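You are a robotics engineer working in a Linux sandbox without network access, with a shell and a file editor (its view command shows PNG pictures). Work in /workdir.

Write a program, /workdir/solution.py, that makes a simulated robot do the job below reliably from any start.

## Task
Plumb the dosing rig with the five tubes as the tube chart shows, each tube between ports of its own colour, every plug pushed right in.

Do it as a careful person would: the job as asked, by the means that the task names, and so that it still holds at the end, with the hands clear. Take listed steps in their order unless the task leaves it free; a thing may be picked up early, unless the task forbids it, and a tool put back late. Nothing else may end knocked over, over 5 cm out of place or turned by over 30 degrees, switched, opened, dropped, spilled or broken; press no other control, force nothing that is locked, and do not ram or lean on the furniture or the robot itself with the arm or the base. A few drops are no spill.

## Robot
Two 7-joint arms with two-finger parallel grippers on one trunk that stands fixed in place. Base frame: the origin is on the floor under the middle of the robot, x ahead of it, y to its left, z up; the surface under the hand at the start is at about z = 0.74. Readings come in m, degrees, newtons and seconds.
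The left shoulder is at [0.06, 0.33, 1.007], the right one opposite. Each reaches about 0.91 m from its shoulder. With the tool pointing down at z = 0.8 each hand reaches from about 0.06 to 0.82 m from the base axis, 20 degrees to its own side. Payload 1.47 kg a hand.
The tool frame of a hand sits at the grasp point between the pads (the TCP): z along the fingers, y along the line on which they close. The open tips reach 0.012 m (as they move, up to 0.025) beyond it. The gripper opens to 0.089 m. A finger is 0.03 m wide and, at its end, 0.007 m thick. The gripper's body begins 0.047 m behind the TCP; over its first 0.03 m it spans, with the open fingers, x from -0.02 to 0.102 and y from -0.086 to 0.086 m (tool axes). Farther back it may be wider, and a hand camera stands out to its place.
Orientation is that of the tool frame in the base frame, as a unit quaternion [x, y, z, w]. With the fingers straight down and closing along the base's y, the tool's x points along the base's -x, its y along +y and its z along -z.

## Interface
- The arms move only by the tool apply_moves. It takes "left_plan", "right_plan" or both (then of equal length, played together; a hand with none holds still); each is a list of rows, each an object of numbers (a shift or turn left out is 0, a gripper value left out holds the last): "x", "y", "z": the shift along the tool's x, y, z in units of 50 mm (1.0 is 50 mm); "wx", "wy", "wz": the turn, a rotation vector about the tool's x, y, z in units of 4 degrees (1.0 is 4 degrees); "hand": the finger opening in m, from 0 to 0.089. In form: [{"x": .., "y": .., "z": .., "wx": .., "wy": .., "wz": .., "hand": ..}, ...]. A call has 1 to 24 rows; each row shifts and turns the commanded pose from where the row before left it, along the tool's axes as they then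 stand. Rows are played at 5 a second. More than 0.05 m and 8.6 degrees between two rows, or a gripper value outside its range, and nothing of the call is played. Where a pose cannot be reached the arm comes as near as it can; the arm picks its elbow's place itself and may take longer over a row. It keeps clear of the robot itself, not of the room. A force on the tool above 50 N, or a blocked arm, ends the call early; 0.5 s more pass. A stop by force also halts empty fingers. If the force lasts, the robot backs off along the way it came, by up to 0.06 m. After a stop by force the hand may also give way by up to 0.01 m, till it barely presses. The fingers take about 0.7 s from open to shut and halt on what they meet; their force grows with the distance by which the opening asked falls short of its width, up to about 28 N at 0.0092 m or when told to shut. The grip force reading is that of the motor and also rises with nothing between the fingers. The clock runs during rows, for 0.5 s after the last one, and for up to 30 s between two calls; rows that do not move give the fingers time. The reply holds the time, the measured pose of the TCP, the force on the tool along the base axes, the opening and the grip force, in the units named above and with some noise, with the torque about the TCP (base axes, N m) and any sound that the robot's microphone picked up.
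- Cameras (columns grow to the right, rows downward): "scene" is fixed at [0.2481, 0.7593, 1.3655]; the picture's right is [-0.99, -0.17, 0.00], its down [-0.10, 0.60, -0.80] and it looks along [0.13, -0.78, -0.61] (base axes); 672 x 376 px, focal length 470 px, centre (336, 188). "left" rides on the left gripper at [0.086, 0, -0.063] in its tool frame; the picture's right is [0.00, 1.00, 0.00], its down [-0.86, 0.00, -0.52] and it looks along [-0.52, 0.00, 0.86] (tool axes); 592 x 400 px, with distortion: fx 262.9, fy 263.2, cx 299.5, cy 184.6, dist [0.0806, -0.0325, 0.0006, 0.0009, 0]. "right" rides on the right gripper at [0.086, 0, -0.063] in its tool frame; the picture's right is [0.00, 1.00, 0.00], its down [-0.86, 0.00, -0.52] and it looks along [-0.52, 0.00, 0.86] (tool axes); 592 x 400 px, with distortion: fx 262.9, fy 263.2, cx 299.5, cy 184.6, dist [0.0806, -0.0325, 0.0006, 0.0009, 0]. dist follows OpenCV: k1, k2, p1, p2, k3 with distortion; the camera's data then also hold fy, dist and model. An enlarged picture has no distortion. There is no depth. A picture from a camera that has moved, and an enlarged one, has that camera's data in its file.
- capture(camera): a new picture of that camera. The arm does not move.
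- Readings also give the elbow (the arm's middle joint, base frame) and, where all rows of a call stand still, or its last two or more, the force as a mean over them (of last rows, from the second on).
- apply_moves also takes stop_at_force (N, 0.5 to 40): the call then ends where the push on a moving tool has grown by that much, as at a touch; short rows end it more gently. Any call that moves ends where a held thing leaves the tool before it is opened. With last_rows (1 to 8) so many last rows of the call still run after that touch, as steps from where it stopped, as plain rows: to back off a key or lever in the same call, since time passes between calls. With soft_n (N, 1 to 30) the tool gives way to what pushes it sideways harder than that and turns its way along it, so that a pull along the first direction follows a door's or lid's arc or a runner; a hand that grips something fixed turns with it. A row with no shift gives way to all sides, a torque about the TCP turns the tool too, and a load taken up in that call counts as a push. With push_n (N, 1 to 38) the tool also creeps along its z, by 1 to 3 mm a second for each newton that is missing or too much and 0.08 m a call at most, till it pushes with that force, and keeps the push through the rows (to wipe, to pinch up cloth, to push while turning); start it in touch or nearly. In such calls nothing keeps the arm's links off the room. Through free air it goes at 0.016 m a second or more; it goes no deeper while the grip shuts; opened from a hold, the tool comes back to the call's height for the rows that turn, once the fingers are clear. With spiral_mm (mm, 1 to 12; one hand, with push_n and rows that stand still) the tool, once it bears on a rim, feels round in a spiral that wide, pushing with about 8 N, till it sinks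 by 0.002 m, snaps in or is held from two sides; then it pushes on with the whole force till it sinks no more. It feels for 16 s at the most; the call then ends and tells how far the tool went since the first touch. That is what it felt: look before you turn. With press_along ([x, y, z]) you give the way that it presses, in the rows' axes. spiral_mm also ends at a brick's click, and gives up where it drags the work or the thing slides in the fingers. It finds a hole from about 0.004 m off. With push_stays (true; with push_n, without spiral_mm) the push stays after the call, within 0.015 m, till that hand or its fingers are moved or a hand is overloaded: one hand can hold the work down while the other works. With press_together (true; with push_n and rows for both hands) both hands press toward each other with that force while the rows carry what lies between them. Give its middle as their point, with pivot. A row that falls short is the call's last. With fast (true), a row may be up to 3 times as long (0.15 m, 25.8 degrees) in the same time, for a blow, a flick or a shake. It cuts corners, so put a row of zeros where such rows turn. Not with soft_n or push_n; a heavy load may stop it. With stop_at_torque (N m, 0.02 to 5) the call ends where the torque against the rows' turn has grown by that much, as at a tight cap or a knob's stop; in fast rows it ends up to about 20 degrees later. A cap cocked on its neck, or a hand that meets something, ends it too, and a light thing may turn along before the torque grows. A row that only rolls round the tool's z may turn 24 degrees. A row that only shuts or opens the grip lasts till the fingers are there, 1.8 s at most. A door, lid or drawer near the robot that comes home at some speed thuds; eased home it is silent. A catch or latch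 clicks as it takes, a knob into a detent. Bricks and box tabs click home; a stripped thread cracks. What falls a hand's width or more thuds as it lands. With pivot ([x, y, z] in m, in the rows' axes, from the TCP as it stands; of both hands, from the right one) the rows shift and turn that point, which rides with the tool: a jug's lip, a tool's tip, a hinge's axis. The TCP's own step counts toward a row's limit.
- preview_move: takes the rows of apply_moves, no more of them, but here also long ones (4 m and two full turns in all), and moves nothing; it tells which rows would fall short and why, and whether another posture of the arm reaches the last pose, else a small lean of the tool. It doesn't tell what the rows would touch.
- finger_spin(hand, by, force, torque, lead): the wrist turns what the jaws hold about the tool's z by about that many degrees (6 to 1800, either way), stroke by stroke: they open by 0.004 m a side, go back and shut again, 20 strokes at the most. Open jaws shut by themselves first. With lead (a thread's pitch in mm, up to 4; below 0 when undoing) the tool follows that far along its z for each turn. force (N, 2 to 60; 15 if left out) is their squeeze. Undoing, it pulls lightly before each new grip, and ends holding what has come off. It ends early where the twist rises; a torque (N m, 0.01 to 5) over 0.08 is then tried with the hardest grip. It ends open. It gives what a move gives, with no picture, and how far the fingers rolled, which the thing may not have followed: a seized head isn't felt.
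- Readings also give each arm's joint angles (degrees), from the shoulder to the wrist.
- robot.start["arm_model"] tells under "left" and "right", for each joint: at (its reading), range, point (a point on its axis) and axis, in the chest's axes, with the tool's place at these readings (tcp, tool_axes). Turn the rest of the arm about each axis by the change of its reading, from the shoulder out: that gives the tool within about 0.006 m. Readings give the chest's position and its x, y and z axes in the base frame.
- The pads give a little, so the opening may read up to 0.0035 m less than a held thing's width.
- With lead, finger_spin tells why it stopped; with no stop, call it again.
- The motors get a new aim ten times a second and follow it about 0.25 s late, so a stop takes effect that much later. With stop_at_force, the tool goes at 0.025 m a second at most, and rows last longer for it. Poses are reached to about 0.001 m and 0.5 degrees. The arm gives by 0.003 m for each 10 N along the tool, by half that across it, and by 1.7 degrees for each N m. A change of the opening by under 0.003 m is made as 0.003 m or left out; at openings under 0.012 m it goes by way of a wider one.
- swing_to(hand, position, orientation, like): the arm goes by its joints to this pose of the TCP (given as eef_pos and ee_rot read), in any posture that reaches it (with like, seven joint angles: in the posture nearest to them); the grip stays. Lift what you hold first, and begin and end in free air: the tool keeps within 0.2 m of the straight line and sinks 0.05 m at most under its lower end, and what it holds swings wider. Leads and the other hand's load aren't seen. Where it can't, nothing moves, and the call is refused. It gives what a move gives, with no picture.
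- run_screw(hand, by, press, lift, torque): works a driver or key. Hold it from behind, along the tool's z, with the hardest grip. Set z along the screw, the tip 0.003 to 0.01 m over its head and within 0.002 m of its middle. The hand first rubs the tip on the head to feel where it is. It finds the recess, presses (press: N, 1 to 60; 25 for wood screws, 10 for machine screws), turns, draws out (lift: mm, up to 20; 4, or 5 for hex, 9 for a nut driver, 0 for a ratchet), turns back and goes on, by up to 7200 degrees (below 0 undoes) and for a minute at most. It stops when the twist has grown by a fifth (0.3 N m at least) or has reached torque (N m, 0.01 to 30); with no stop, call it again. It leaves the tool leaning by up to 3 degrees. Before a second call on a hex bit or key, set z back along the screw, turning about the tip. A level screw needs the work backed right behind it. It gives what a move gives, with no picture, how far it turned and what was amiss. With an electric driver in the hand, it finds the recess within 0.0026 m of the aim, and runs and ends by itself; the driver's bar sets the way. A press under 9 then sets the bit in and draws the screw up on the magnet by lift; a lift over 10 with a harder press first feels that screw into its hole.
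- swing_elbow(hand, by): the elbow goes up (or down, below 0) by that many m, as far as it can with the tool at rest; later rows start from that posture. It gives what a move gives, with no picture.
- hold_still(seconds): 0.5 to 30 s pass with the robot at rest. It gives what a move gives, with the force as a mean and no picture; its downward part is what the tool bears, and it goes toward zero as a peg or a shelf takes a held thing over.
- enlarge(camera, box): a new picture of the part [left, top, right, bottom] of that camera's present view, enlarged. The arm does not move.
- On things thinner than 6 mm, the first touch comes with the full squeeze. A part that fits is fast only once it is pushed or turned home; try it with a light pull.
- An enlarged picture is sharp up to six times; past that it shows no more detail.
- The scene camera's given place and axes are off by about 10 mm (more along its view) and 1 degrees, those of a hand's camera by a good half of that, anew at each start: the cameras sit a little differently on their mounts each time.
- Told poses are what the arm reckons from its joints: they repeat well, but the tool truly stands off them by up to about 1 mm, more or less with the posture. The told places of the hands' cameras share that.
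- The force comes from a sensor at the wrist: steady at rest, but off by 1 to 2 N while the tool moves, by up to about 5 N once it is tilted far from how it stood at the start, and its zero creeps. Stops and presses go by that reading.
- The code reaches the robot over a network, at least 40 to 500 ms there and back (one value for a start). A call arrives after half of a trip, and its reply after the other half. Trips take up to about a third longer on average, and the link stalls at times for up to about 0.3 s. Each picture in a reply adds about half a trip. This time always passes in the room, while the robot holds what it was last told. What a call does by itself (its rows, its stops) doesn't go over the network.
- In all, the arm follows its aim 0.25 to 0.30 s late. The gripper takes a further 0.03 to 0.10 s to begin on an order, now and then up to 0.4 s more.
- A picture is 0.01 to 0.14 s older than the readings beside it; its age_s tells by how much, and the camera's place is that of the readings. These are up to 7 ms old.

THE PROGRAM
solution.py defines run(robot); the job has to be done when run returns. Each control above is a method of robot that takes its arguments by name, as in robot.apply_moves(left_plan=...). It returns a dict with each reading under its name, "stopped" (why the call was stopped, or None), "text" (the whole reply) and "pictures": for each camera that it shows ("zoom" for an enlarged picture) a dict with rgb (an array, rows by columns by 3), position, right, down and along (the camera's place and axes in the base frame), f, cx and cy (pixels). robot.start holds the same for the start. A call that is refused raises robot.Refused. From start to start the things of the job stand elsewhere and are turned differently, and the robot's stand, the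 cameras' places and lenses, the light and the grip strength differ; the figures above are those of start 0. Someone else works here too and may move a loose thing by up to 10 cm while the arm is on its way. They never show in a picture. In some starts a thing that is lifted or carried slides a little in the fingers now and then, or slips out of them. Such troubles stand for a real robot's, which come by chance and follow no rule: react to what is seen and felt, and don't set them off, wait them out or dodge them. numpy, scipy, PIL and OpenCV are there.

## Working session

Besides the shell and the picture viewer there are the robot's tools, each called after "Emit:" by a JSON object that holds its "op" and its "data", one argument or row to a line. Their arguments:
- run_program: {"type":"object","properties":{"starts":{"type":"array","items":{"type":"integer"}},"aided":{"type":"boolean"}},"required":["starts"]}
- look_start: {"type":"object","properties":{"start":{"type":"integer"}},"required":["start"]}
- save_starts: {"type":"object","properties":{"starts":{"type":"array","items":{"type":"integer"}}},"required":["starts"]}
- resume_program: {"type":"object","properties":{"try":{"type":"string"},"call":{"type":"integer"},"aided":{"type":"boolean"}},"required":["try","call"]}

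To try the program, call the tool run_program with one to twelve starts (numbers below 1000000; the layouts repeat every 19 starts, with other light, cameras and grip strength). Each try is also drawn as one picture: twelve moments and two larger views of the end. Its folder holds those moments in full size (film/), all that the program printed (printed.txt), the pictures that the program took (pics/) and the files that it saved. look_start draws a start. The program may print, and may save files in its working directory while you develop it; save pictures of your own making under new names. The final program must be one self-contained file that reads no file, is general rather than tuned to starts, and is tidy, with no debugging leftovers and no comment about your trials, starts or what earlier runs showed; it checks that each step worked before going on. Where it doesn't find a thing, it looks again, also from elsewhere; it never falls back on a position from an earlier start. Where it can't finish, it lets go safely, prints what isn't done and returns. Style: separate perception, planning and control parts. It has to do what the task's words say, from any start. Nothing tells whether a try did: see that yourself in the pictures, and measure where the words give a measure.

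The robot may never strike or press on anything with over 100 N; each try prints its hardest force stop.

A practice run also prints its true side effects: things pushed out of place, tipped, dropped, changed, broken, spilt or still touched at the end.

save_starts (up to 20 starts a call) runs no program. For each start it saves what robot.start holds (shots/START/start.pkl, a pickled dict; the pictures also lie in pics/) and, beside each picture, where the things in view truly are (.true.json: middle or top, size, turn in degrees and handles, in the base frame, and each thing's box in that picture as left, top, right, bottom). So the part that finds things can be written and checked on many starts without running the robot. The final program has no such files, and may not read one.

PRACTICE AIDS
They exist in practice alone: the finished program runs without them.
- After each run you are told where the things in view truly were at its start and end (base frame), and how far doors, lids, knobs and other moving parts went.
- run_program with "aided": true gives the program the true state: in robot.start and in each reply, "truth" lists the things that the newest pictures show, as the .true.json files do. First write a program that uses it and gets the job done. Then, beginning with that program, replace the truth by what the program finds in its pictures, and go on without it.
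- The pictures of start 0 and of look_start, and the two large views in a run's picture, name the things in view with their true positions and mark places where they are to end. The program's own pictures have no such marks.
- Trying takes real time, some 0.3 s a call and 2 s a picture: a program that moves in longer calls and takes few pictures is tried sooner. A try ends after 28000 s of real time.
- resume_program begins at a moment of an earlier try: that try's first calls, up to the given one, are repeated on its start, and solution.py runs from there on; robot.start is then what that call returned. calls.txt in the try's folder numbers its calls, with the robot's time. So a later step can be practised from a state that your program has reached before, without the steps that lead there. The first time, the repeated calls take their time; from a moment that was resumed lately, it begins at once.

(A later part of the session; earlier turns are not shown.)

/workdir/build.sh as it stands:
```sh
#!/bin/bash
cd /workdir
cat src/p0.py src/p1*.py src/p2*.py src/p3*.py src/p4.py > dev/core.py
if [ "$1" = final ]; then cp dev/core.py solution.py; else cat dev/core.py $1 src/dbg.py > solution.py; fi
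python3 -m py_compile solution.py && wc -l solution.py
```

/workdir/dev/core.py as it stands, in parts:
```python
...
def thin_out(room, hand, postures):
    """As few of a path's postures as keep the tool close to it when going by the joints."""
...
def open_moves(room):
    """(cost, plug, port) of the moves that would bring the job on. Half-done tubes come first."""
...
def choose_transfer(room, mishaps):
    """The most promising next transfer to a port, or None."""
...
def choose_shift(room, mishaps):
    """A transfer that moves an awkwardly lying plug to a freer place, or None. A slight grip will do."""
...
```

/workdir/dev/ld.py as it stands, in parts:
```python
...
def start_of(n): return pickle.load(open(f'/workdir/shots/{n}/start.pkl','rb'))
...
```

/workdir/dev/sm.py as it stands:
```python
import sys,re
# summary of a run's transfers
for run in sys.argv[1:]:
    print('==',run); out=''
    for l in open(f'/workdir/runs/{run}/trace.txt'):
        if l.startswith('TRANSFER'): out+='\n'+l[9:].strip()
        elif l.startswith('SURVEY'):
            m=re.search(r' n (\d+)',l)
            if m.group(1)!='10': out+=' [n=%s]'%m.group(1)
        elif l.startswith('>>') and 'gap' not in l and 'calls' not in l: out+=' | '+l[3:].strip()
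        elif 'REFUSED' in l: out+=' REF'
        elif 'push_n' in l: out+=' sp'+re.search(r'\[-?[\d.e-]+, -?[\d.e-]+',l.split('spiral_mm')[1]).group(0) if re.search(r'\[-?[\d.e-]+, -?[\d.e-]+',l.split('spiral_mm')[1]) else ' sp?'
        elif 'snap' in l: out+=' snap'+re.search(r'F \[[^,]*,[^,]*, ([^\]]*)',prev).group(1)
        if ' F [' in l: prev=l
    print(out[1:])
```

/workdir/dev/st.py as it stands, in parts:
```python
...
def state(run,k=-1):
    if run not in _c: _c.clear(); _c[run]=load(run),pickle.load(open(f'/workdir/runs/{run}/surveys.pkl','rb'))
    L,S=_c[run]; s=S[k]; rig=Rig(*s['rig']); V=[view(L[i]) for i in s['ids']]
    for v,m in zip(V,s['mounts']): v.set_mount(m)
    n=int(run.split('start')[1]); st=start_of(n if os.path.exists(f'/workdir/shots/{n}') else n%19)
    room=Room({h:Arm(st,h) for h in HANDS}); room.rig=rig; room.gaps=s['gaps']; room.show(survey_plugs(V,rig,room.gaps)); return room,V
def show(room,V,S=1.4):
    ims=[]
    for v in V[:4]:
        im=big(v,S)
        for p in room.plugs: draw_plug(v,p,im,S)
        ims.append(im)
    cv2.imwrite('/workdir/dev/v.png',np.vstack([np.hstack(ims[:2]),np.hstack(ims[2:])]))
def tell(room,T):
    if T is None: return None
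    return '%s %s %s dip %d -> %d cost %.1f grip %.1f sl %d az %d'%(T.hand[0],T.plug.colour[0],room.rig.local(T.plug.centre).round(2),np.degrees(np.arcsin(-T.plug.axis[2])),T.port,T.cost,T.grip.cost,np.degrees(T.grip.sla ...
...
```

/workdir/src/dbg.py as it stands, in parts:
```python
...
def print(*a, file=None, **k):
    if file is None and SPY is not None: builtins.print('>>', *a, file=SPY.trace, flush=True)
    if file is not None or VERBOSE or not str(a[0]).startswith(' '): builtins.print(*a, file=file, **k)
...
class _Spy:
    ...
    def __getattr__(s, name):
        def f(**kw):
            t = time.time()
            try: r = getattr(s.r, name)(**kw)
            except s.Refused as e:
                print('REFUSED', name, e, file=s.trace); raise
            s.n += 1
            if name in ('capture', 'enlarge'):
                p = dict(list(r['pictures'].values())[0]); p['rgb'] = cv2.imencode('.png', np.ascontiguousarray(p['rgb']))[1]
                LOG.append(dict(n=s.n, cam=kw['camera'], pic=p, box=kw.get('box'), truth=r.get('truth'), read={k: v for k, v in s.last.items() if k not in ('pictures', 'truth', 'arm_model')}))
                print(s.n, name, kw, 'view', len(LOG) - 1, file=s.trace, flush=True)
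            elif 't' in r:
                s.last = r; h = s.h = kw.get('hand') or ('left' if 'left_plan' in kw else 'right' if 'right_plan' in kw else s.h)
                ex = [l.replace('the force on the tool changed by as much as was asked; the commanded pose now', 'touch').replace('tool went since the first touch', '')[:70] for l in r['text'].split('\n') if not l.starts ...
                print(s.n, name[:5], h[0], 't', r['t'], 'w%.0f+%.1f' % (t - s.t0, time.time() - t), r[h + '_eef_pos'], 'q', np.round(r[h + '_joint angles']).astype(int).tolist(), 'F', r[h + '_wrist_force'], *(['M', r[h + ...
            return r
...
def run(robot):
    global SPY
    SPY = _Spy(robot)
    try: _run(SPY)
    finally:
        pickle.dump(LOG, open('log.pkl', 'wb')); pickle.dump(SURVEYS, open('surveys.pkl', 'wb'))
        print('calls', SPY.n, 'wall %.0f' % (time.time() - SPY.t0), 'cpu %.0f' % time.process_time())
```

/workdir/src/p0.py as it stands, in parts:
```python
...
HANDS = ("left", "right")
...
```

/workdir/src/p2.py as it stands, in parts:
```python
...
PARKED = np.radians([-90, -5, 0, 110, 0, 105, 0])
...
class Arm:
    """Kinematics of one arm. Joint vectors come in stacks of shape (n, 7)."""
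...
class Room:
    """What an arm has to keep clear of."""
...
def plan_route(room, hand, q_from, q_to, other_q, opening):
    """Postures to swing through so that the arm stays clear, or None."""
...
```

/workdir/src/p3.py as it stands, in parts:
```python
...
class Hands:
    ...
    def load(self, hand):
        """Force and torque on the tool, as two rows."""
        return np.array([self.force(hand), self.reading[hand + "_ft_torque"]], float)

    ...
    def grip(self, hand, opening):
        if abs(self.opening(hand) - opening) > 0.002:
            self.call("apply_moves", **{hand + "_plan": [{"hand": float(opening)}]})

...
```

```bash
cd /workdir/dev && cat > t46.py <<'E'
from st import *
ST={}
for f in sorted(glob.glob('states*.pkl')): ST.update(pickle.load(open(f,'rb')))
def room_of(key):
    n=int(key[0].split('start')[1]); st=start_of(n%19); room=Room({h:Arm(st,h) for h in HANDS}); room.rig,room.gaps,plugs=ST[key]; room.show(plugs); return room
if __name__=='__main__':
  part,parts=map(int,sys.argv[1:3])
  for key in list(ST)[part::parts]:
    room=room_of(key); t=time.process_time(); T=choose_transfer(room,[]); t=time.process_time()-t
    if T is None:
        S=choose_shift(room,[]); print(key,'NONE moves',len(open_moves(room)),'shift',S and (S.hand,round(S.cost,1),S.grip.depth),flush=True); continue
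    t2=time.process_time(); r=plan_route(room,T.hand,np.radians([30,-21,11,129,-6,61,44]),T.above,PARKED,0.034); t2=time.process_time()-t2
    print(key,'cpu %.1f %.1f'%(t,t2),tell(room,T),'d%.1f'%(T.grip.depth*1e3),'route',r and len(r),'thin',len(thin_out(room,T.hand,T.carry)),flush=True)
E
export OMP_NUM_THREADS=1; (timeout 570 python3 t46.py 0 2 > o0.txt 2>&1 & timeout 570 python3 t46.py 1 2 > o1.txt 2>&1; wait); cat o0.txt o1.txt | wc -l; cat o0.txt o1.txt | awk '/NONE|None|Error|line/{print; next} {for(i=1;i<=NF;i++) if($i=="cost" && $(i+1)>4.5) print}' | cut -c1-170; cat o0.txt o1.txt | grep -o "cpu [0-9.]*" | awk '{s+=$2; if($2>m)m=$2} END{print s/NR,m}'; cat o0.txt o1.txt | grep -o "sl [0-9]*\|route [0-9]*" | sort | uniq -c
```

```text
152
('023_start10', 5) cpu 0.8 0.0 l g [-0.09  0.01  0.01] dip 2 -> 6 cost 6.2 grip 5.8 sl 80 az 0 d3.1 route 2 thin 4
('023_start7', 8) cpu 5.9 0.0 r y [-0.08 -0.02  0.01] dip -1 -> 9 cost 5.0 grip 1.1 sl 84 az -50 d5.0 route 2 thin 10
('024_start0', 9) cpu 6.5 0.0 l b [-0.1  -0.02  0.01] dip 18 -> 3 cost 5.3 grip 1.6 sl 70 az -24 d5.6 route 2 thin 8
('024_start12', 6) cpu 9.0 0.0 l g [-0.25 -0.03  0.01] dip -4 -> 2 cost 5.0 grip 0.4 sl 84 az -36 d4.2 route 1 thin 8
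('024_start15', 11) cpu 4.4 0.0 r y [-0.08 -0.13  0.01] dip 0 -> 9 cost 4.7 grip 0.2 sl 84 az -50 d5.5 route 2 thin 10
('024_start16', 8) NONE moves 4 shift ('left', np.float64(1.9), 0.0014708092765765752)
('024_start17', 9) cpu 9.4 0.0 l b [-0.19  0.07  0.01] dip -1 -> 5 cost 4.8 grip 1.1 sl 89 az 24 d6.6 route 1 thin 8
('023_start0', 9) cpu 5.1 0.0 r y [-0.1   0.23  0.01] dip -12 -> 9 cost 7.4 grip 1.5 sl 84 az -50 d3.3 route 2 thin 12
('023_start7', 1) cpu 1.6 0.0 l g [-0.08  0.03  0.02] dip 33 -> 2 cost 5.2 grip 4.5 sl 84 az 0 d8.6 route 2 thin 5
('024_start0', 6) cpu 9.3 0.1 l b [-0.14 -0.29  0.01] dip 0 -> 1 cost 6.4 grip 0.3 sl 84 az 50 d4.7 route 2 thin 10
('024_start12', 13) cpu 8.4 0.0 l b [-0.19 -0.05  0.01] dip -3 -> 1 cost 6.3 grip 0.3 sl 84 az 36 d4.4 route 1 thin 11
('024_start13', 6) cpu 1.6 0.0 r g [-0.1   0.25  0.02] dip 32 -> 0 cost 5.3 grip 4.8 sl 89 az -12 d4.7 route 1 thin 3
('024_start15', 10) cpu 5.2 0.0 l y [-0.08 -0.12  0.01] dip 0 -> 9 cost 5.3 grip 0.2 sl 84 az 0 d5.9 route 2 thin 9
3.3 11.3
     55 route 1
     88 route 2
      8 route 3
      6 sl 70
     44 sl 80
     98 sl 84
      3 sl 89
```

```bash
cd /workdir && python3 - <<'E'
s=open('src/dbg.py').read()
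s=s.replace("    SPY = _Spy(robot)\n","    SPY = _Spy(robot)\n    pickle.dump({k: v for k, v in robot.start.items() if k != 'pictures'}, open('start.pkl', 'wb'))\n")
s=s.replace("[:70] for l in","[:110] for l in").replace("and 'joints allow' not in l]","and 'joints allow' not in l and 'so far' not in l]")
open('src/dbg.py','w').write(s)
s=open('dev/st.py').read()
s=s.replace("n=int(run.split('start')[1]); st=start_of(n if os.path.exists(f'/workdir/shots/{n}') else n%19)","st=start_for(run)")
open('dev/st.py','w').write(s)
s=open('dev/ld.py').read()
s+='''def start_for(run):
    f=f'/workdir/runs/{run}/start.pkl'
    return pickle.load(open(f,'rb')) if os.path.exists(f) else start_of(int(run.split('start')[1])%19)
'''
open('dev/ld.py','w').write(s)
s=open('dev/t46.py').read()
s=s.replace("n=int(key[0].split('start')[1]); st=start_of(n%19);","st=start_for(key[0]);")
open('dev/t46.py','w').write(s)
E
./build.sh dev/notes.py
```

```text
2058 solution.py
```

Emit:
{"op": "run_program", "data": {
  "starts": [21,23,25,35,20,24,26,28,29,33,37,19],
  "aided": true
}}

```text
start 21: the program ran to its end; ended at 1318 s after 581 calls; force stops 0; side effects: none; picture: runs/025_start21/film.png
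truly, at the start (base frame, m): green tube middle [0.281, 0.056, 0.743]; green tube plug middle [0.218, 0.199, 0.747], turned -151.0 degrees; green tube plug middle [0.326, -0.094, 0.747], turned 13.0 degrees; blue tube middle [0.275, -0.098, 0.743]; blue tube plug middle [0.265, 0.059, 0.747], turned 178.0 degrees; blue tube plug middle [0.285, -0.255, 0.747], turned 11.0 degrees; green tube middle [0.257, 0.105, 0.745]; green tube plug middle [0.339, 0.238, 0.747], turned -38.0 degrees; green tube plug middle [0.196, -0.039, 0.747], turned 164.0 degrees; blue tube middle [0.363, 0.034, 0.743]; blue tube plug middle [0.345, 0.19, 0.747], turned -179.0 degrees; blue tube plug middle [0.382, -0.122, 0.747], turned 17.0 degrees; yellow tube middle [0.402, 0.139, 0.743]; yellow tube plug middle [0.421, 0.295, 0.747], turned 153.0 degrees; yellow tube plug middle [0.389, -0.017, 0.747], turned 5.0 degrees; tube chart middle [0.69, 0.148, 0.873], turned -80.0 degrees
truly, at the end (base frame, m): green tube middle [0.483, 0.228, 0.891]; green tube plug middle [0.48, 0.305, 0.816], turned -57.0 degrees; green tube plug middle [0.478, 0.158, 0.806], turned -165.0 degrees; blue tube middle [0.488, 0.174, 0.894]; blue tube plug middle [0.48, 0.23, 0.816], turned 28.0 degrees; blue tube plug middle [0.478, 0.116, 0.806], turned -143.0 degrees; green tube middle [0.483, 0.017, 0.882]; green tube plug middle [0.478, 0.074, 0.806], turned 25.0 degrees; green tube plug middle [0.491, -0.025, 0.79], turned 75.0 degrees; blue tube middle [0.487, -0.03, 0.881]; blue tube plug middle [0.478, 0.032, 0.806], turned -37.0 degrees; blue tube plug middle [0.492, -0.065, 0.79], turned 132.0 degrees; yellow tube middle [0.479, -0.132, 0.889]; yellow tube plug middle [0.492, -0.105, 0.79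], turned 137.0 degrees; yellow tube plug middle [0.484, -0.195, 0.83], turned 176.0 degrees; pressure bar middle [0.28, -0.595, 0.754], turned -88.0 degrees
setback: the blue plug is not where it was seen
setback: the right hand cannot line up with the blue plug
all ten plugs are home
calls 570 wall 1124 cpu 96

start 23: the program ran to its end; ended at 902 s after 550 calls; force stops 0; side effects: none; picture: runs/025_start23/film.png
truly, at the start (base frame, m): green tube middle [0.238, 0.124, 0.743]; green tube plug middle [0.263, 0.279, 0.747], turned 170.0 degrees; green tube plug middle [0.215, -0.031, 0.747], turned -8.0 degrees; blue tube middle [0.266, 0.009, 0.743]; blue tube plug middle [0.259, 0.165, 0.747], turned 178.0 degrees; blue tube plug middle [0.274, -0.148, 0.747], turned 9.0 degrees; green tube middle [0.302, 0.214, 0.743]; green tube plug middle [0.309, 0.37, 0.747], turned 177.0 degrees; green tube plug middle [0.297, 0.057, 0.747], turned -1.0 degrees; blue tube middle [0.361, -0.02, 0.743]; blue tube plug middle [0.366, 0.137, 0.747], turned 175.0 degrees; blue tube plug middle [0.357, -0.177, 0.747], turned 3.0 degrees; yellow tube middle [0.427, 0.069, 0.743]; yellow tube plug middle [0.423, 0.226, 0.747], turned 175.0 degrees; yellow tube plug middle [0.432, -0.087, 0.747], turned 6.0 degrees; purple carpet specimen middle [0.36, 0.525, 0.745], turned -92.0 degrees
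truly, at the end (base frame, m): green tube middle [0.483, 0.028, 0.882]; green tube plug middle [0.478, 0.074, 0.806], turned 62.0 degrees; green tube plug middle [0.492, -0.025, 0.79], turned -150.0 degrees; blue tube middle [0.484, 0.174, 0.895]; blue tube plug middle [0.48, 0.23, 0.816], turned 46.0 degrees; blue tube plug middle [0.478, 0.116, 0.806], turned -143.0 degrees; green tube middle [0.481, 0.227, 0.891]; green tube plug middle [0.48, 0.305, 0.816], turned -53.0 degrees; green tube plug middle [0.478, 0.158, 0.806], turned -177.0 degrees; blue tube middle [0.492, -0.027, 0.881]; blue tube plug middle [0.478, 0.032, 0.806], turned -41.0 degrees; blue tube plug middle [0.492, -0.065, 0.79], turned 150.0 degrees; yellow tube middle [0.481, -0.13, 0.889]; yellow tube plug middle [0.492, -0.105, 0.79], turned 92.0 degrees; yellow tube plug middle [0.484, -0.195, 0.83], turned -168.0 degrees; pressure bar middle [0.28, -0.595, 0.754], turned -88.0 degrees
all ten plugs are home
calls 540 wall 871 cpu 79

start 25: the program ran to its end; ended at 1125 s after 589 calls; force stops 0; side effects: none; picture: runs/025_start25/film.png
truly, at the start (base frame, m): green tube middle [0.243, 0.06, 0.743]; green tube plug middle [0.237, 0.217, 0.747], turned -178.0 degrees; green tube plug middle [0.251, -0.097, 0.747], turned 3.0 degrees; blue tube middle [0.276, -0.118, 0.743]; blue tube plug middle [0.278, 0.039, 0.747], turned 175.0 degrees; blue tube plug middle [0.275, -0.275, 0.747], turned 6.0 degrees; green tube middle [0.371, 0.091, 0.743]; green tube plug middle [0.333, 0.243, 0.748], turned -171.0 degrees; green tube plug middle [0.404, -0.063, 0.748], turned 14.0 degrees; blue tube middle [0.352, -0.112, 0.743]; blue tube plug middle [0.349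, 0.045, 0.747], turned 177.0 degrees; blue tube plug middle [0.356, -0.269, 0.747], turned 6.0 degrees; yellow tube middle [0.418, -0.089, 0.743]; yellow tube plug middle [0.4, 0.067, 0.747], turned -177.0 degrees; yellow tube plug middle [0.433, -0.245, 0.747], turned 9.0 degrees; red carpet specimen middle [0.355, -0.58, 0.757], turned -88.0 degrees
truly, at the end (base frame, m): green tube middle [0.482, 0.086, 0.89]; green tube plug middle [0.48, 0.155, 0.816], turned 29.0 degrees; green tube plug middle [0.478, 0.008, 0.806], turned -149.0 degrees; blue tube middle [0.488, -0.178, 0.882]; blue tube plug middle [0.478, -0.118, 0.806], turned -40.0 degrees; blue tube plug middle [0.492, -0.215, 0.79], turned 168.0 degrees; green tube middle [0.484, -0.132, 0.883]; green tube plug middle [0.478, -0.076, 0.806], turned -20.0 degrees; green tube plug middle [0.492, -0.175, 0.79], turned 150.0 degrees; blue tube middle [0.487, 0.025, 0.894]; blue tube plug middle [0.48, 0.08, 0.816], turned 44.0 degrees; blue tube plug middle [0.478, -0.034, 0.806], turned -149.0 degrees; yellow tube middle [0.482, -0.28, 0.89]; yellow tube plug middle [0.484, -0.345, 0.83], turned 78.0 degrees; yellow tube plug middle [0.492, -0.255, 0.79], turned -168.0 degrees; red carpet specimen middle [0.355, -0.58, 0.757], turned -88.0 degrees
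setback: the plug slipped out of the fingers
press [9]
all ten plugs are home
calls 587 wall 1017 cpu 91

start 35: the program ran to its end; ended at 1003 s after 540 calls; force stops 0; side effects: none; picture: runs/025_start35/film.png
truly, at the start (base frame, m): green tube middle [0.299, 0.042, 0.743]; green tube plug middle [0.298, 0.199, 0.747], turned 180.0 degrees; green tube plug middle [0.301, -0.115, 0.747], turned 1.0 degrees; blue tube middle [0.382, -0.043, 0.743]; blue tube plug middle [0.394, 0.113, 0.747], turned 170.0 degrees; blue tube plug middle [0.373, -0.2, 0.747], turned 43.0 degrees; green tube middle [0.446, -0.056, 0.743]; green tube plug middle [0.472, 0.099, 0.747], turned 164.0 degrees; green tube plug middle [0.428, -0.211, 0.747], turned 0.0 degrees; blue tube middle [0.39, -0.128, 0.743]; blue tube plug middle [0.398, 0.029, 0.747], turned 178.0 degrees; blue tube plug middle [0.381, -0.284, 0.747], turned -3.0 degrees; yellow tube middle [0.455, 0.016, 0.745]; yellow tube plug middle [0.453, 0.172, 0.747], turned 175.0 degrees; yellow tube plug middle [0.497, -0.133, 0.747], turned 24.0 degrees; purple carpet specimen middle [0.41, 0.425, 0.745], turned -92.0 degrees
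truly, at the end (base frame, m): green tube middle [0.531, 0.137, 0.89]; green tube plug middle [0.529, 0.205, 0.816], turned 79.0 degrees; green tube plug middle [0.528, 0.058, 0.806], turned -158.0 degrees; blue tube middle [0.532, 0.062, 0.893]; blue tube plug middle [0.53, 0.13, 0.816], turned -18.0 degrees; blue tube plug middle [0.528, 0.016, 0.806], turned 84.0 degrees; green tube middle [0.533, -0.073, 0.882]; green tube plug middle [0.527, -0.026, 0.806], turned 75.0 degrees; green tube plug middle [0.542, -0.125, 0.79], turned -160.0 degrees; blue tube middle [0.543, -0.127, 0.881]; blue tube plug middle [0.528, -0.068, 0.806], turned -37.0 degrees; blue tube plug middle [0.542, -0.165, 0.79], turned 144.0 degrees; yellow tube middle [0.539, -0.229, 0.89]; yellow tube plug middle [0.534, -0.295, 0.83], turned 49.0 degrees; yellow tube plug middle [0.542, -0.205, 0.79], turned -164.0 degrees; pressure bar middle [0.33, -0.695, 0.754], turned -88.0 degrees
all ten plugs are home
calls 540 wall 962 cpu 72

start 20: the program ran to its end; ended at 1040 s after 564 calls; force stops 0; side effects: none; picture: runs/025_start20/film.png
truly, at the start (base frame, m): green tube middle [0.297, -0.027, 0.743]; green tube plug middle [0.314, 0.13, 0.748], turned 168.0 degrees; green tube plug middle [0.28, -0.183, 0.748], turned -2.0 degrees; blue tube middle [0.391, -0.12, 0.745]; blue tube plug middle [0.316, 0.017, 0.747], turned 26.0 degrees; blue tube plug middle [0.459, -0.261, 0.748], turned -156.0 degrees; green tube middle [0.366, 0.033, 0.745]; green tube plug middle [0.39, 0.188, 0.747], turned -9.0 degrees; green tube plug middle [0.334, -0.121, 0.748], turned -175.0 degrees; blue tube middle [0.379, -0.194, 0.743]; blue tube plug middle [0.424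, -0.044, 0.747], turned 160.0 degrees; blue tube plug middle [0.35, -0.349, 0.747], turned -8.0 degrees; yellow tube middle [0.361, -0.081, 0.749]; yellow tube plug middle [0.423, 0.063, 0.747], turned 157.0 degrees; yellow tube plug middle [0.315, -0.231, 0.747], turned -17.0 degrees; red carpet specimen middle [0.405, -0.58, 0.757], turned -88.0 degrees
truly, at the end (base frame, m): green tube middle [0.531, 0.078, 0.891]; green tube plug middle [0.53, 0.155, 0.816], turned -29.0 degrees; green tube plug middle [0.528, 0.008, 0.806], turned -174.0 degrees; blue tube middle [0.535, 0.023, 0.894]; blue tube plug middle [0.53, 0.08, 0.816], turned 27.0 degrees; blue tube plug middle [0.528, -0.034, 0.806], turned 178.0 degrees; green tube middle [0.54, -0.134, 0.882]; green tube plug middle [0.528, -0.075, 0.806], turned -27.0 degrees; green tube plug middle [0.542, -0.175, 0.79], turned 139.0 degrees; blue tube middle [0.54, -0.165, 0.882]; blue tube plug middle [0.528, -0.118, 0.806], turned 78.0 degrees; blue tube plug middle [0.542, -0.215, 0.79], turned -168.0 degrees; yellow tube middle [0.536, -0.278, 0.889]; yellow tube plug middle [0.542, -0.255, 0.79], turned 74.0 degrees; yellow tube plug middle [0.534, -0.345, 0.83], turned -161.0 degrees; pressure bar middle [0.33, -0.745, 0.754], turned -88.0 degrees
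all ten plugs are home
calls 564 wall 1018 cpu 96

start 24: the program ran to its end; ended at 1002 s after 571 calls; force stops 0; side effects: none; picture: runs/025_start24/film.png
truly, at the start (base frame, m): green tube middle [0.381, 0.109, 0.743]; green tube plug middle [0.374, 0.266, 0.747], turned -178.0 degrees; green tube plug middle [0.389, -0.047, 0.747], turned 3.0 degrees; blue tube middle [0.438, 0.012, 0.743]; blue tube plug middle [0.443, 0.169, 0.747], turned 175.0 degrees; blue tube plug middle [0.434, -0.145, 0.747], turned 3.0 degrees; green tube middle [0.485, 0.149, 0.743]; green tube plug middle [0.498, 0.305, 0.747], turned 175.0 degrees; green tube plug middle [0.474, -0.008, 0.747], turned -4.0 degrees; blue tube middle [0.528, -0.02, 0.743]; blue tube plug middle [0.521, 0.137, 0.747], turned 179.0 degrees; blue tube plug middle [0.536, -0.177, 0.747], turned 7.0 degrees; yellow tube middle [0.549, 0.047, 0.743]; yellow tube plug middle [0.538, 0.203, 0.747], turned 177.0 degrees; yellow tube plug middle [0.56, -0.11, 0.747], turned 8.0 degrees; red carpet specimen middle [0.505, -0.48, 0.757], turned -88.0 degrees
truly, at the end (base frame, m): green tube middle [0.634, -0.033, 0.883]; green tube plug middle [0.628, 0.024, 0.806], turned -35.0 degrees; green tube plug middle [0.641, -0.075, 0.79], turned 146.0 degrees; blue tube middle [0.637, -0.078, 0.882]; blue tube plug middle [0.628, -0.018, 0.806], turned -41.0 degrees; blue tube plug middle [0.642, -0.115, 0.79], turned 150.0 degrees; green tube middle [0.633, 0.185, 0.89]; green tube plug middle [0.63, 0.255, 0.816], turned -3.0 degrees; green tube plug middle [0.628, 0.108, 0.806], turned -134.0 degrees; blue tube middle [0.632, 0.121, 0.895]; blue tube plug middle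 [0.629, 0.18, 0.816], turned -7.0 degrees; blue tube plug middle [0.628, 0.066, 0.806], turned -144.0 degrees; yellow tube middle [0.636, -0.179, 0.89]; yellow tube plug middle [0.642, -0.155, 0.79], turned 26.0 degrees; yellow tube plug middle [0.634, -0.245, 0.83], turned -129.0 degrees
all ten plugs are home
calls 571 wall 936 cpu 79

start 26: the program ran to its end; ended at 960 s after 554 calls; force stops 0; side effects: none; picture: runs/025_start26/film.png
truly, at the start (base frame, m): green tube middle [0.347, 0.147, 0.743]; green tube plug middle [0.351, 0.304, 0.747], turned 178.0 degrees; green tube plug middle [0.344, -0.01, 0.747], turned -1.0 degrees; blue tube middle [0.318, -0.096, 0.743]; blue tube plug middle [0.315, 0.061, 0.747], turned 176.0 degrees; blue tube plug middle [0.322, -0.253, 0.747], turned 8.0 degrees; green tube middle [0.392, -0.045, 0.743]; green tube plug middle [0.371, 0.111, 0.747], turned -173.0 degrees; green tube plug middle [0.415, -0.2, 0.747], turned 9.0 degrees; blue tube middle [0.448, -0.116, 0.743]; blue tube plug middle [0.443, 0.041, 0.747], turned 178.0 degrees; blue tube plug middle [0.454, -0.273, 0.747], turned 7.0 degrees; yellow tube middle [0.512, 0.127, 0.743]; yellow tube plug middle [0.527, 0.283, 0.747], turned 168.0 degrees; yellow tube plug middle [0.497, -0.029, 0.747], turned -1.0 degrees; red carpet specimen middle [0.455, -0.53, 0.757], turned -88.0 degrees
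truly, at the end (base frame, m): green tube middle [0.582, 0.126, 0.89]; green tube plug middle [0.58, 0.205, 0.816], turned -12.0 degrees; green tube plug middle [0.577, 0.058, 0.806], turned 129.0 degrees; blue tube middle [0.586, 0.074, 0.894]; blue tube plug middle [0.58, 0.13, 0.816], turned 17.0 degrees; blue tube plug middle [0.578, 0.016, 0.806], turned -140.0 degrees; green tube middle [0.584, -0.083, 0.882]; green tube plug middle [0.578, -0.026, 0.806], turned -23.0 degrees; green tube plug middle [0.591, -0.125, 0.79], turned 126.0 degrees; blue tube middle [0.586, -0.129, 0.882]; blue tube plug middle [0.578, -0.068, 0.806], turned -40.0 degrees; blue tube plug middle [0.592, -0.165, 0.79], turned 144.0 degrees; yellow tube middle [0.589, -0.228, 0.89]; yellow tube plug middle [0.592, -0.205, 0.79], turned 17.0 degrees; yellow tube plug middle [0.584, -0.295, 0.83], turned -130.0 degrees; pressure bar middle [0.38, -0.695, 0.754], turned -88.0 degrees
all ten plugs are home
calls 554 wall 929 cpu 70

start 28: the program ran to its end; ended at 1115 s after 600 calls; force stops 0; side effects: none; picture: runs/025_start28/film.png
truly, at the start (base frame, m): green tube middle [0.414, 0.028, 0.744]; green tube plug middle [0.39, 0.183, 0.747], turned -176.0 degrees; green tube plug middle [0.461, -0.121, 0.747], turned 20.0 degrees; blue tube middle [0.422, -0.078, 0.744]; blue tube plug middle [0.453, 0.071, 0.752], turned 66.0 degrees; blue tube plug middle [0.447, -0.23, 0.747], turned -162.0 degrees; green tube middle [0.452, 0.12, 0.743]; green tube plug middle [0.429, 0.275, 0.747], turned 179.0 degrees; green tube plug middle [0.476, -0.035, 0.747], turned 18.0 degrees; blue tube middle [0.497, -0.045, 0.743]; blue tube plug middle [0.501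, 0.112, 0.747], turned 174.0 degrees; blue tube plug middle [0.495, -0.202, 0.747], turned 5.0 degrees; yellow tube middle [0.551, 0.143, 0.743]; yellow tube plug middle [0.56, 0.3, 0.747], turned 170.0 degrees; yellow tube plug middle [0.542, -0.014, 0.747], turned 1.0 degrees; red carpet specimen middle [0.505, -0.43, 0.757], turned -88.0 degrees
truly, at the end (base frame, m): green tube middle [0.633, 0.235, 0.891]; green tube plug middle [0.63, 0.305, 0.816], turned -27.0 degrees; green tube plug middle [0.628, 0.158, 0.806], turned -100.0 degrees; blue tube middle [0.632, 0.173, 0.895]; blue tube plug middle [0.629, 0.23, 0.816], turned 14.0 degrees; blue tube plug middle [0.628, 0.116, 0.806], turned -149.0 degrees; green tube middle [0.637, 0.017, 0.883]; green tube plug middle [0.628, 0.074, 0.806], turned -16.0 degrees; green tube plug middle [0.641, -0.025, 0.79], turned 128.0 degrees; blue tube middle [0.638, -0.028, 0.881]; blue tube plug middle [0.628, 0.032, 0.806], turned -29.0 degrees; blue tube plug middle [0.642, -0.065, 0.79], turned 120.0 degrees; yellow tube middle [0.64, -0.129, 0.89]; yellow tube plug middle [0.642, -0.104, 0.79], turned 25.0 degrees; yellow tube plug middle [0.634, -0.195, 0.83], turned -166.0 degrees
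all ten plugs are home
calls 600 wall 1049 cpu 68

start 29: the program ran to its end; ended at 1314 s after 693 calls; force stops 1, the hardest at 53 N; side effects: none; picture: runs/025_start29/film.png
truly, at the start (base frame, m): green tube middle [0.324, 0.116, 0.743]; green tube plug middle [0.314, 0.272, 0.747], turned -176.0 degrees; green tube plug middle [0.337, -0.041, 0.747], turned 5.0 degrees; blue tube middle [0.374, -0.032, 0.743]; blue tube plug middle [0.382, 0.124, 0.747], turned 172.0 degrees; blue tube plug middle [0.366, -0.189, 0.747], turned 3.0 degrees; green tube middle [0.403, 0.158, 0.743]; green tube plug middle [0.407, 0.315, 0.747], turned 178.0 degrees; green tube plug middle [0.402, 0.002, 0.747], turned 0.0 degrees; blue tube middle [0.452, 0.023, 0.743]; blue tube plug middle [0.435, 0.179, 0.747], turned -178.0 degrees; blue tube plug middle [0.47, -0.133, 0.747], turned 12.0 degrees; yellow tube middle [0.494, 0.186, 0.743]; yellow tube plug middle [0.517, 0.341, 0.747], turned 164.0 degrees; yellow tube plug middle [0.471, 0.031, 0.747], turned -4.0 degrees; tube chart middle [0.795, 0.08, 0.873], turned -89.0 degrees
truly, at the end (base frame, m): green tube middle [0.578, 0.037, 0.88]; green tube plug middle [0.578, 0.074, 0.806], turned -9.0 degrees; green tube plug middle [0.592, -0.025, 0.791], turned -146.0 degrees; blue tube middle [0.494, 0.026, 0.746]; blue tube plug middle [0.504, 0.17, 0.748], turned 142.0 degrees; blue tube plug middle [0.535, -0.124, 0.749], turned -10.0 degrees; green tube middle [0.516, -0.047, 0.747]; green tube plug middle [0.523, 0.108, 0.748], turned -167.0 degrees; green tube plug middle [0.468, -0.193, 0.747], turned -35.0 degrees; blue tube middle [0.596, 0.19, 0.839]; blue tube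 plug middle [0.578, 0.116, 0.806], turned 32.0 degrees; blue tube plug middle [0.538, 0.28, 0.762], turned 33.0 degrees; yellow tube middle [0.59, -0.129, 0.89]; yellow tube plug middle [0.592, -0.105, 0.79], turned 36.0 degrees; yellow tube plug middle [0.584, -0.195, 0.83], turned -164.0 degrees; hold-down frame middle [0.363, 0.54, 0.744], turned -89.0 degrees
the plug was not put back: the tube is caught
setback: the tube is caught
the plug was not put back: the tube is caught
setback: the tube is caught
a view was left out: stopped (right hand): the force on the tool passed its limit at 53 N (the readings are from after the stop); the commanded pose is now the measured one
the plug was not put back: the tube is caught
setback: the tube is caught
the plug was not put back: the tube is caught
setback: the tube is caught
the plug was not put back: the tube is caught
setback: the tube is caught
the plug was not put back: the tube is caught
setback: the tube is caught
the plug was not put back: the tube is caught
setback: the tube is caught
setback: the tube is caught
the plug was not put back: the tube is caught
setback: the tube is caught
setback: the tube is caught
not done: cleaner OUT has no plug; water OUT has no plug; pump IN green has no plug; pump OUT blue has no plug; mixer IN blue has no plug
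calls 693 wall 1292 cpu 143

start 33: the program ran to its end; ended at 910 s after 522 calls; force stops 0; side effects: do blue tube1 b on the floor; picture: runs/025_start33/film.png
truly, at the start (base frame, m): green tube middle [0.282, 0.049, 0.743]; green tube plug middle [0.297, 0.205, 0.747], turned 174.0 degrees; green tube plug middle [0.27, -0.108, 0.747], turned -4.0 degrees; blue tube middle [0.272, -0.07, 0.75]; blue tube plug middle [0.33, 0.072, 0.747], turned -35.0 degrees; blue tube plug middle [0.265, -0.224, 0.747], turned -170.0 degrees; green tube middle [0.377, 0.099, 0.743]; green tube plug middle [0.397, 0.255, 0.747], turned 172.0 degrees; green tube plug middle [0.359, -0.057, 0.747], turned -6.0 degrees; blue tube middle [0.282, 0.004, 0.747]; blue tube plug middle [0.336, 0.15, 0.748], turned -21.0 degrees; blue tube plug middle [0.202, -0.12, 0.717], turned -142.0 degrees; yellow tube middle [0.446, 0.084, 0.743]; yellow tube plug middle [0.44, 0.241, 0.747], turned 175.0 degrees; yellow tube plug middle [0.453, -0.073, 0.747], turned 6.0 degrees; tube chart middle [0.748, 0.034, 0.873], turned -101.0 degrees
truly, at the end (base frame, m): green tube middle [0.529, 0.137, 0.89]; green tube plug middle [0.529, 0.205, 0.816], turned 79.0 degrees; green tube plug middle [0.528, 0.058, 0.806], turned -162.0 degrees; green tube middle [0.537, -0.081, 0.883]; green tube plug middle [0.528, -0.026, 0.806], turned -45.0 degrees; green tube plug middle [0.542, -0.125, 0.79], turned -144.0 degrees; blue tube middle [0.533, 0.065, 0.893]; blue tube plug middle [0.53, 0.13, 0.816], turned -1.0 degrees; blue tube plug middle [0.528, 0.016, 0.806], turned 151.0 degrees; yellow tube middle [0.54, -0.229, 0.89]; yellow tube plug middle [0.534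, -0.295, 0.83], turned 47.0 degrees; yellow tube plug middle [0.542, -0.205, 0.79], turned -172.0 degrees; pressure bar middle [0.33, -0.695, 0.754], turned -88.0 degrees; hold-down frame middle [0.313, 0.44, 0.744], turned -89.0 degrees; blue ring weight middle [0.4, 0.585, 0.751], turned -90.0 degrees
not done: pump OUT blue has no plug; mixer IN blue has no plug
calls 521 wall 1281 cpu 106

start 37: the program ran to its end; ended at 603 s after 366 calls; force stops 0; side effects: none; picture: runs/025_start37/film.png
truly, at the start (base frame, m): green tube middle [0.387, -0.066, 0.746]; green tube plug middle [0.325, 0.079, 0.747], turned 19.0 degrees; green tube plug middle [0.451, -0.21, 0.748], turned -154.0 degrees; blue tube middle [0.337, -0.209, 0.743]; blue tube plug middle [0.333, -0.052, 0.747], turned 175.0 degrees; blue tube plug middle [0.341, -0.366, 0.747], turned 11.0 degrees; green tube middle [0.384, -0.022, 0.743]; green tube plug middle [0.395, 0.134, 0.747], turned -178.0 degrees; green tube plug middle [0.35, -0.175, 0.747], turned -17.0 degrees; blue tube middle [0.442, -0.177, 0.744]; blue tube plug middle [0.38, -0.035, 0.752], turned -155.0 degrees; blue tube plug middle [0.463, -0.33, 0.747], turned -2.0 degrees; yellow tube middle [0.472, 0.058, 0.743]; yellow tube plug middle [0.471, 0.215, 0.747], turned 170.0 degrees; yellow tube plug middle [0.474, -0.099, 0.747], turned 4.0 degrees; purple carpet specimen middle [0.41, 0.425, 0.745], turned -92.0 degrees
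truly, at the end (base frame, m): green tube middle [0.489, 0.122, 0.841]; green tube plug middle [0.529, 0.205, 0.816], turned 140.0 degrees; green tube plug middle [0.401, 0.06, 0.754], turned -4.0 degrees; blue tube middle [0.533, 0.064, 0.893]; blue tube plug middle [0.53, 0.13, 0.816], turned -20.0 degrees; blue tube plug middle [0.528, 0.016, 0.806], turned 153.0 degrees; green tube middle [0.54, -0.069, 0.882]; green tube plug middle [0.528, -0.026, 0.806], turned 45.0 degrees; green tube plug middle [0.542, -0.125, 0.79], turned -153.0 degrees; blue tube middle [0.452, -0.175, 0.745]; blue tube plug middle [0.407, -0.025, 0.748], turned 12.0 degrees; blue tube plug middle [0.491, -0.327, 0.748], turned -158.0 degrees; yellow tube middle [0.472, 0.058, 0.743]; yellow tube plug middle [0.471, 0.215, 0.747], turned 170.0 degrees; yellow tube plug middle [0.474, -0.099, 0.747], turned 4.0 degrees; purple carpet specimen middle [0.41, 0.425, 0.745], turned -92.0 degrees
setback: the green plug has turned too far in the fingers
a view was left out: the right arm fell short: None
a view was left out: the right arm fell short: None
a view was left out: the right arm fell short: None
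a view was left out: the right arm fell short: None
a view was left out: the right arm fell short: None
a view was left out: the right arm fell short: None
a view was left out: the right arm fell short: None
a view was left out: the right arm fell short: None
a view was left out: the right arm fell short: None
a view was left out: the right arm fell short: None
a view was left out: the right arm fell short: None
a view was left out: the right arm fell short: None
a view was left out: the right arm fell short: None
an arm was left where it is: the right arm fell short: None
not done: pump IN green has no plug; pump OUT blue has no plug; mixer IN blue has no plug; mixer OUT has no plug; spray IN has no plug
calls 324 wall 614 cpu 56

start 19: the program ran to its end; ended at 918 s after 523 calls; force stops 0; side effects: none; picture: runs/025_start19/film.png
truly, at the start (base frame, m): green tube middle [0.272, 0.068, 0.744]; green tube plug middle [0.291, 0.224, 0.747], turned -7.0 degrees; green tube plug middle [0.25, -0.087, 0.748], turned -175.0 degrees; blue tube middle [0.26, -0.07, 0.743]; blue tube plug middle [0.254, 0.087, 0.747], turned 173.0 degrees; blue tube plug middle [0.268, -0.227, 0.747], turned 22.0 degrees; green tube middle [0.332, 0.103, 0.743]; green tube plug middle [0.334, 0.26, 0.747], turned 178.0 degrees; green tube plug middle [0.331, -0.054, 0.747], turned 1.0 degrees; blue tube middle [0.339, -0.037, 0.743]; blue tube plug middle [0.346, 0.12, 0.747], turned 173.0 degrees; blue tube plug middle [0.333, -0.194, 0.747], turned 4.0 degrees; yellow tube middle [0.391, 0.171, 0.743]; yellow tube plug middle [0.382, 0.328, 0.747], turned 177.0 degrees; yellow tube plug middle [0.401, 0.014, 0.747], turned 8.0 degrees; tube chart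 middle [0.722, 0.041, 0.873], turned -103.0 degrees
truly, at the end (base frame, m): green tube middle [0.488, 0.015, 0.882]; green tube plug middle [0.478, 0.074, 0.806], turned -19.0 degrees; green tube plug middle [0.492, -0.025, 0.79], turned 98.0 degrees; blue tube middle [0.483, -0.03, 0.881]; blue tube plug middle [0.478, 0.032, 0.806], turned -27.0 degrees; blue tube plug middle [0.492, -0.065, 0.79], turned 102.0 degrees; green tube middle [0.482, 0.228, 0.891]; green tube plug middle [0.48, 0.305, 0.816], turned -52.0 degrees; green tube plug middle [0.477, 0.158, 0.806], turned 174.0 degrees; blue tube middle [0.485, 0.163, 0.893]; blue tube plug middle [0.478, 0.116, 0.806], turned -9.0 degrees; blue tube plug middle [0.48, 0.23, 0.816], turned 138.0 degrees; yellow tube middle [0.491, -0.129, 0.89]; yellow tube plug middle [0.484, -0.195, 0.83], turned 45.0 degrees; yellow tube plug middle [0.492, -0.105, 0.79], turned 179.0 degrees; pressure bar middle [0.28, -0.595, 0.754], turned -88.0 degrees
all ten plugs are home
calls 523 wall 938 cpu 84
```

```bash
cd /workdir && python3 dev/sm.py 025_start29 | cut -c1-200; n=$(grep -n "tube is caught" runs/025_start29/trace.txt | head -1 | cut -d: -f1); sed -n "$((n-22)),$((n+8))p" runs/025_start29/trace.txt | cut -c1-170
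```

```text
== 025_start29
l b [-0.11 -0.23  0.01] dip -3 -> 3 cost 1.8 grip 0.3 sl 84 d4.3 o34 az -50 (0, 0) sp[-0.0001, -0.0002 snap16.4
r b [-0.11  0.2   0.02] dip 30 -> 1 cost 0.4 grip 0.0 sl 84 d8.6 o34 az 0 (0, 0) | the plug was not put back: the tube is caught | setback: the tube is caught
r b [-0.09  0.15  0.02] dip 27 -> 1 cost 0.3 grip 0.0 sl 84 d8.6 o34 az 0 (0, 0) | the plug was not put back: the tube is caught | setback: the tube is caught | a view was left out: stopped (right han
r g [-0.17  0.22  0.01] dip -10 -> 4 cost 1.7 grip 0.4 sl 84 d4.0 o34 az 24 (0, 0) | the plug was not put back: the tube is caught | setback: the tube is caught
l b [-0.15 -0.11  0.01] dip -2 -> 3 cost 2.0 grip 0.3 sl 84 d4.6 o34 az -50 (0, 0) sp[-0.0003, -0.0006 snap22.3
r b [-0.2   0.03  0.01] dip -2 -> 5 cost 1.8 grip 0.3 sl 84 d4.9 o34 az 24 (0, 0) | the plug was not put back: the tube is caught | setback: the tube is caught
l y [-0.12 -0.06  0.01] dip -4 -> 9 cost 1.9 grip 0.3 sl 84 d4.6 o34 az -12 (0, 1) sp[-0.0008, 0.0 snap24.7
l y [-0.09 -0.13  0.02] dip 26 -> 8 cost 0.7 grip 0.0 sl 80 d9.6 o34 az 0 (0, 0) sp[-0.0004, -0.0005 snap15.7
l g [-0.24 -0.13  0.01] dip 1 -> 6 cost 1.9 grip 0.4 sl 80 d5.0 o34 az -24 (0, 0) sp[0.0002, -0.0007 snap22.9
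r g [-0.11  0.07  0.02] dip 30 -> 4 cost 0.4 grip 0.0 sl 84 d8.6 o34 az 0 (0, 0) | the plug was not put back: the tube is caught | setback: the tube is caught
r g [-0.11 -0.02  0.01] dip 14 -> 4 cost 0.5 grip 0.0 sl 84 d8.6 o34 az 0 (0, 0) | the plug was not put back: the tube is caught | setback: the tube is caught
r g [-0.07 -0.11  0.01] dip 0 -> 4 cost 1.6 grip 1.1 sl 84 d3.2 o25 az 0 (0, 0) | the plug was not put back: the tube is caught | setback: the tube is caught
r g [-0.07 -0.09  0.01] dip 16 -> 4 cost 1.3 grip 0.4 sl 84 d6.3 o34 az 0 (0, 0) | setback: the tube is caught
l g [-0.07 -0.09  0.01] dip 11 -> 4 cost 2.1 grip 0.9 sl 84 d5.9 o34 az -36 (0, 0) sp[-0.0023, -0.0004 snap26.0
r b [-0.26 -0.39  0.01] dip -2 -> 5 cost 3.4 grip 0.3 sl 84 d4.2 o34 az 24 (0, 0) | the plug was not put back: the tube is caught | setback: the tube is caught
r g [-0.12 -0.28  0.01] dip -4 -> 2 cost 3.5 grip 0.3 sl 84 d4.6 o34 az -12 (0, 1) | setback: the tube is caught | not done: cleaner OUT has no plug; water OUT has no plug; pump IN green has no plug; 
      blue [-0.106  0.202  0.016] [-0.76  0.4  -0.51] m0.59 err [ 2.  0. -0.] port None -> 4 0.36
      yell [-0.061  0.244  0.008] [0.15 0.99 0.08] m0.66 err [ 2. -1. -1.] port None -> 9 0.48
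      yell [-0.107 -0.062  0.009] [-0.16 -0.98  0.09] m0.65 err [ 1.  1. -2.] port None -> 8 0.48
TRANSFER r b [-0.11  0.2   0.02] dip 30 -> 1 cost 0.4 grip 0.0 sl 84 d8.6 o34 az 0 (0, 0)
77 apply r t 157.4 w180+2.9 [0.4897, -0.077, 1.0366] q [19, -6, 14, 116, -8, 58, 37] F [-0.5, -0.3, 2.0] o 0.0345  
78 swing r t 159.2 w183+1.1 [0.4394, 0.2106, 1.1158] q [55, 23, 8, 71, -22, 69, 76] F [-1.4, -1.1, 2.5] o 0.0345  
79 swing r t 160.8 w184+1.0 [0.443, 0.2976, 0.8239] q [64, 60, 3, 54, -32, 62, 104] F [-2.0, -1.1, 3.0] o 0.0345  
80 apply r t 161.7 w185+0.8 [0.4424, 0.2988, 0.8222] q [64, 60, 3, 53, -32, 62, 104] F [-1.4, -0.8, 3.0] o 0.0345  
81 enlarge {'camera': 'right', 'box': [203, 134, 388, 259]} view 21
     fit m0.67 moved [ 1.3 -0.2  0.1] 0.6 deg axis [-0.752  0.401 -0.523] truth [ 1.1  0.3 -0.4]
82 apply r t 163.9 w187+1.0 [0.4569, 0.2977, 0.7959] q [63, 64, 2, 52, -32, 59, 104] F [-1.0, -1.2, 2.8] o 0.0345  
83 enlarge {'camera': 'right', 'box': [188, 154, 408, 303]} view 22
     fit m0.66 moved [ 0. -0.  0.] 0.1 deg axis [-0.751  0.402 -0.524] truth [ 1.   0.4 -0.4]
84 apply r t 165.3 w189+0.9 [0.4609, 0.2957, 0.7882] q [63, 65, 2, 50, -32, 60, 104] F [-1.9, -1.2, 2.5] o 0.0345  
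85 apply r t 167.2 w189+1.5 [0.4684, 0.2958, 0.7749] q [63, 67, 1, 48, -32, 59, 104] F [-1.6, -1.1, 3.1] o 0.0345 {'stop_at_force': 3} 
86 apply r t 168.5 w191+1.0 [0.4682, 0.2959, 0.7749] q [63, 67, 1, 49, -32, 59, 104] F [-1.6, -1.1, 3.4] o 0.0148  
87 apply r t 169.8 w192+1.9 [0.4679, 0.2955, 0.7987] q [63, 65, 2, 49, -31, 61, 103] F [-1.5, -1.3, 2.8] o 0.0148  
88 swing r t 171.2 w194+2.2 [0.4805, 0.2694, 0.8616] q [50, 47, 16, 74, -48, 48, 110] F [-2.0, -1.4, 3.4] o 0.0148  
89 swing r t 172.7 w196+2.1 [0.509, 0.2422, 0.8838] q [53, 42, 11, 84, -78, 48, 126] F [-3.1, -1.9, 5.8] o 0.0148  
90 swing r t 174.0 w198+1.9 [0.5414, 0.2307, 0.878] q [59, 48, 6, 84, -100, 61, 135] F [-4.8, -2.9, 8.6] o 0.0148  
91 apply r t 175.5 w200+2.0 [0.5409, 0.2313, 0.8982] q [58, 46, 6, 84, -99, 60, 133] F [-4.4, -2.9, 8.0] o 0.0148 {'stop_at_force': 5} 
92 swing r t 176.4 w202+1.2 [0.5409, 0.2318, 0.879] q [59, 48, 6, 83, -100, 61, 135] F [-4.4, -3.0, 8.4] o 0.0148  
>> the plug was not put back: the tube is caught
>> setback: the tube is caught
93 apply r t 177.5 w203+1.4 [0.5411, 0.2316, 0.8782] q [59, 48, 6, 83, -100, 61, 135] F [-4.6, -3.1, 8.5] o 0.0255  
94 apply r t 179.3 w205+2.3 [0.5167, 0.2308, 0.8886] q [60, 45, 6, 87, -98, 63, 135] F [-4.4, -3.4, 8.3] o 0.0255 {'stop_at_force': 8} 
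95 apply r t 181.8 w207+3.9 [0.5176, 0.2296, 0.9232] q [60, 41, 7, 88, -97, 62, 132] F [-3.7, -4.5, 6.4] o 0.0261 {'stop_at_force': 5} ["stopped in row 3 (right hand): to
96 apply r t 183.7 w211+2.6 [0.4898, 0.228, 0.9185] q [62, 40, 8, 92, -96, 65, 134] F [-2.1, -6.4, 4.6] o 0.0264 {'stop_at_force': 8} 
97 apply r t 185.2 w214+2.6 [0.4933, 0.2243, 0.9254] q [61, 39, 8, 92, -95, 64, 133] F [-2.5, -5.2, 5.2] o 0.0261 {'stop_at_force': 5} ["stopped in row 2 (right hand): to
98 apply r t 187.1 w216+2.6 [0.4682, 0.2192, 0.9184] q [63, 37, 8, 95, -94, 66, 135] F [2.4, -9.0, 0.8] o 0.0267 {'stop_at_force': 8} 
99 apply r t 190.7 w219+4.4 [0.4612, 0.2257, 0.9749] q [63, 32, 9, 95, -92, 67, 129] F [-5.0, -2.6, 8.8] o 0.0255 {'stop_at_force': 5} ['heard: thud']
```

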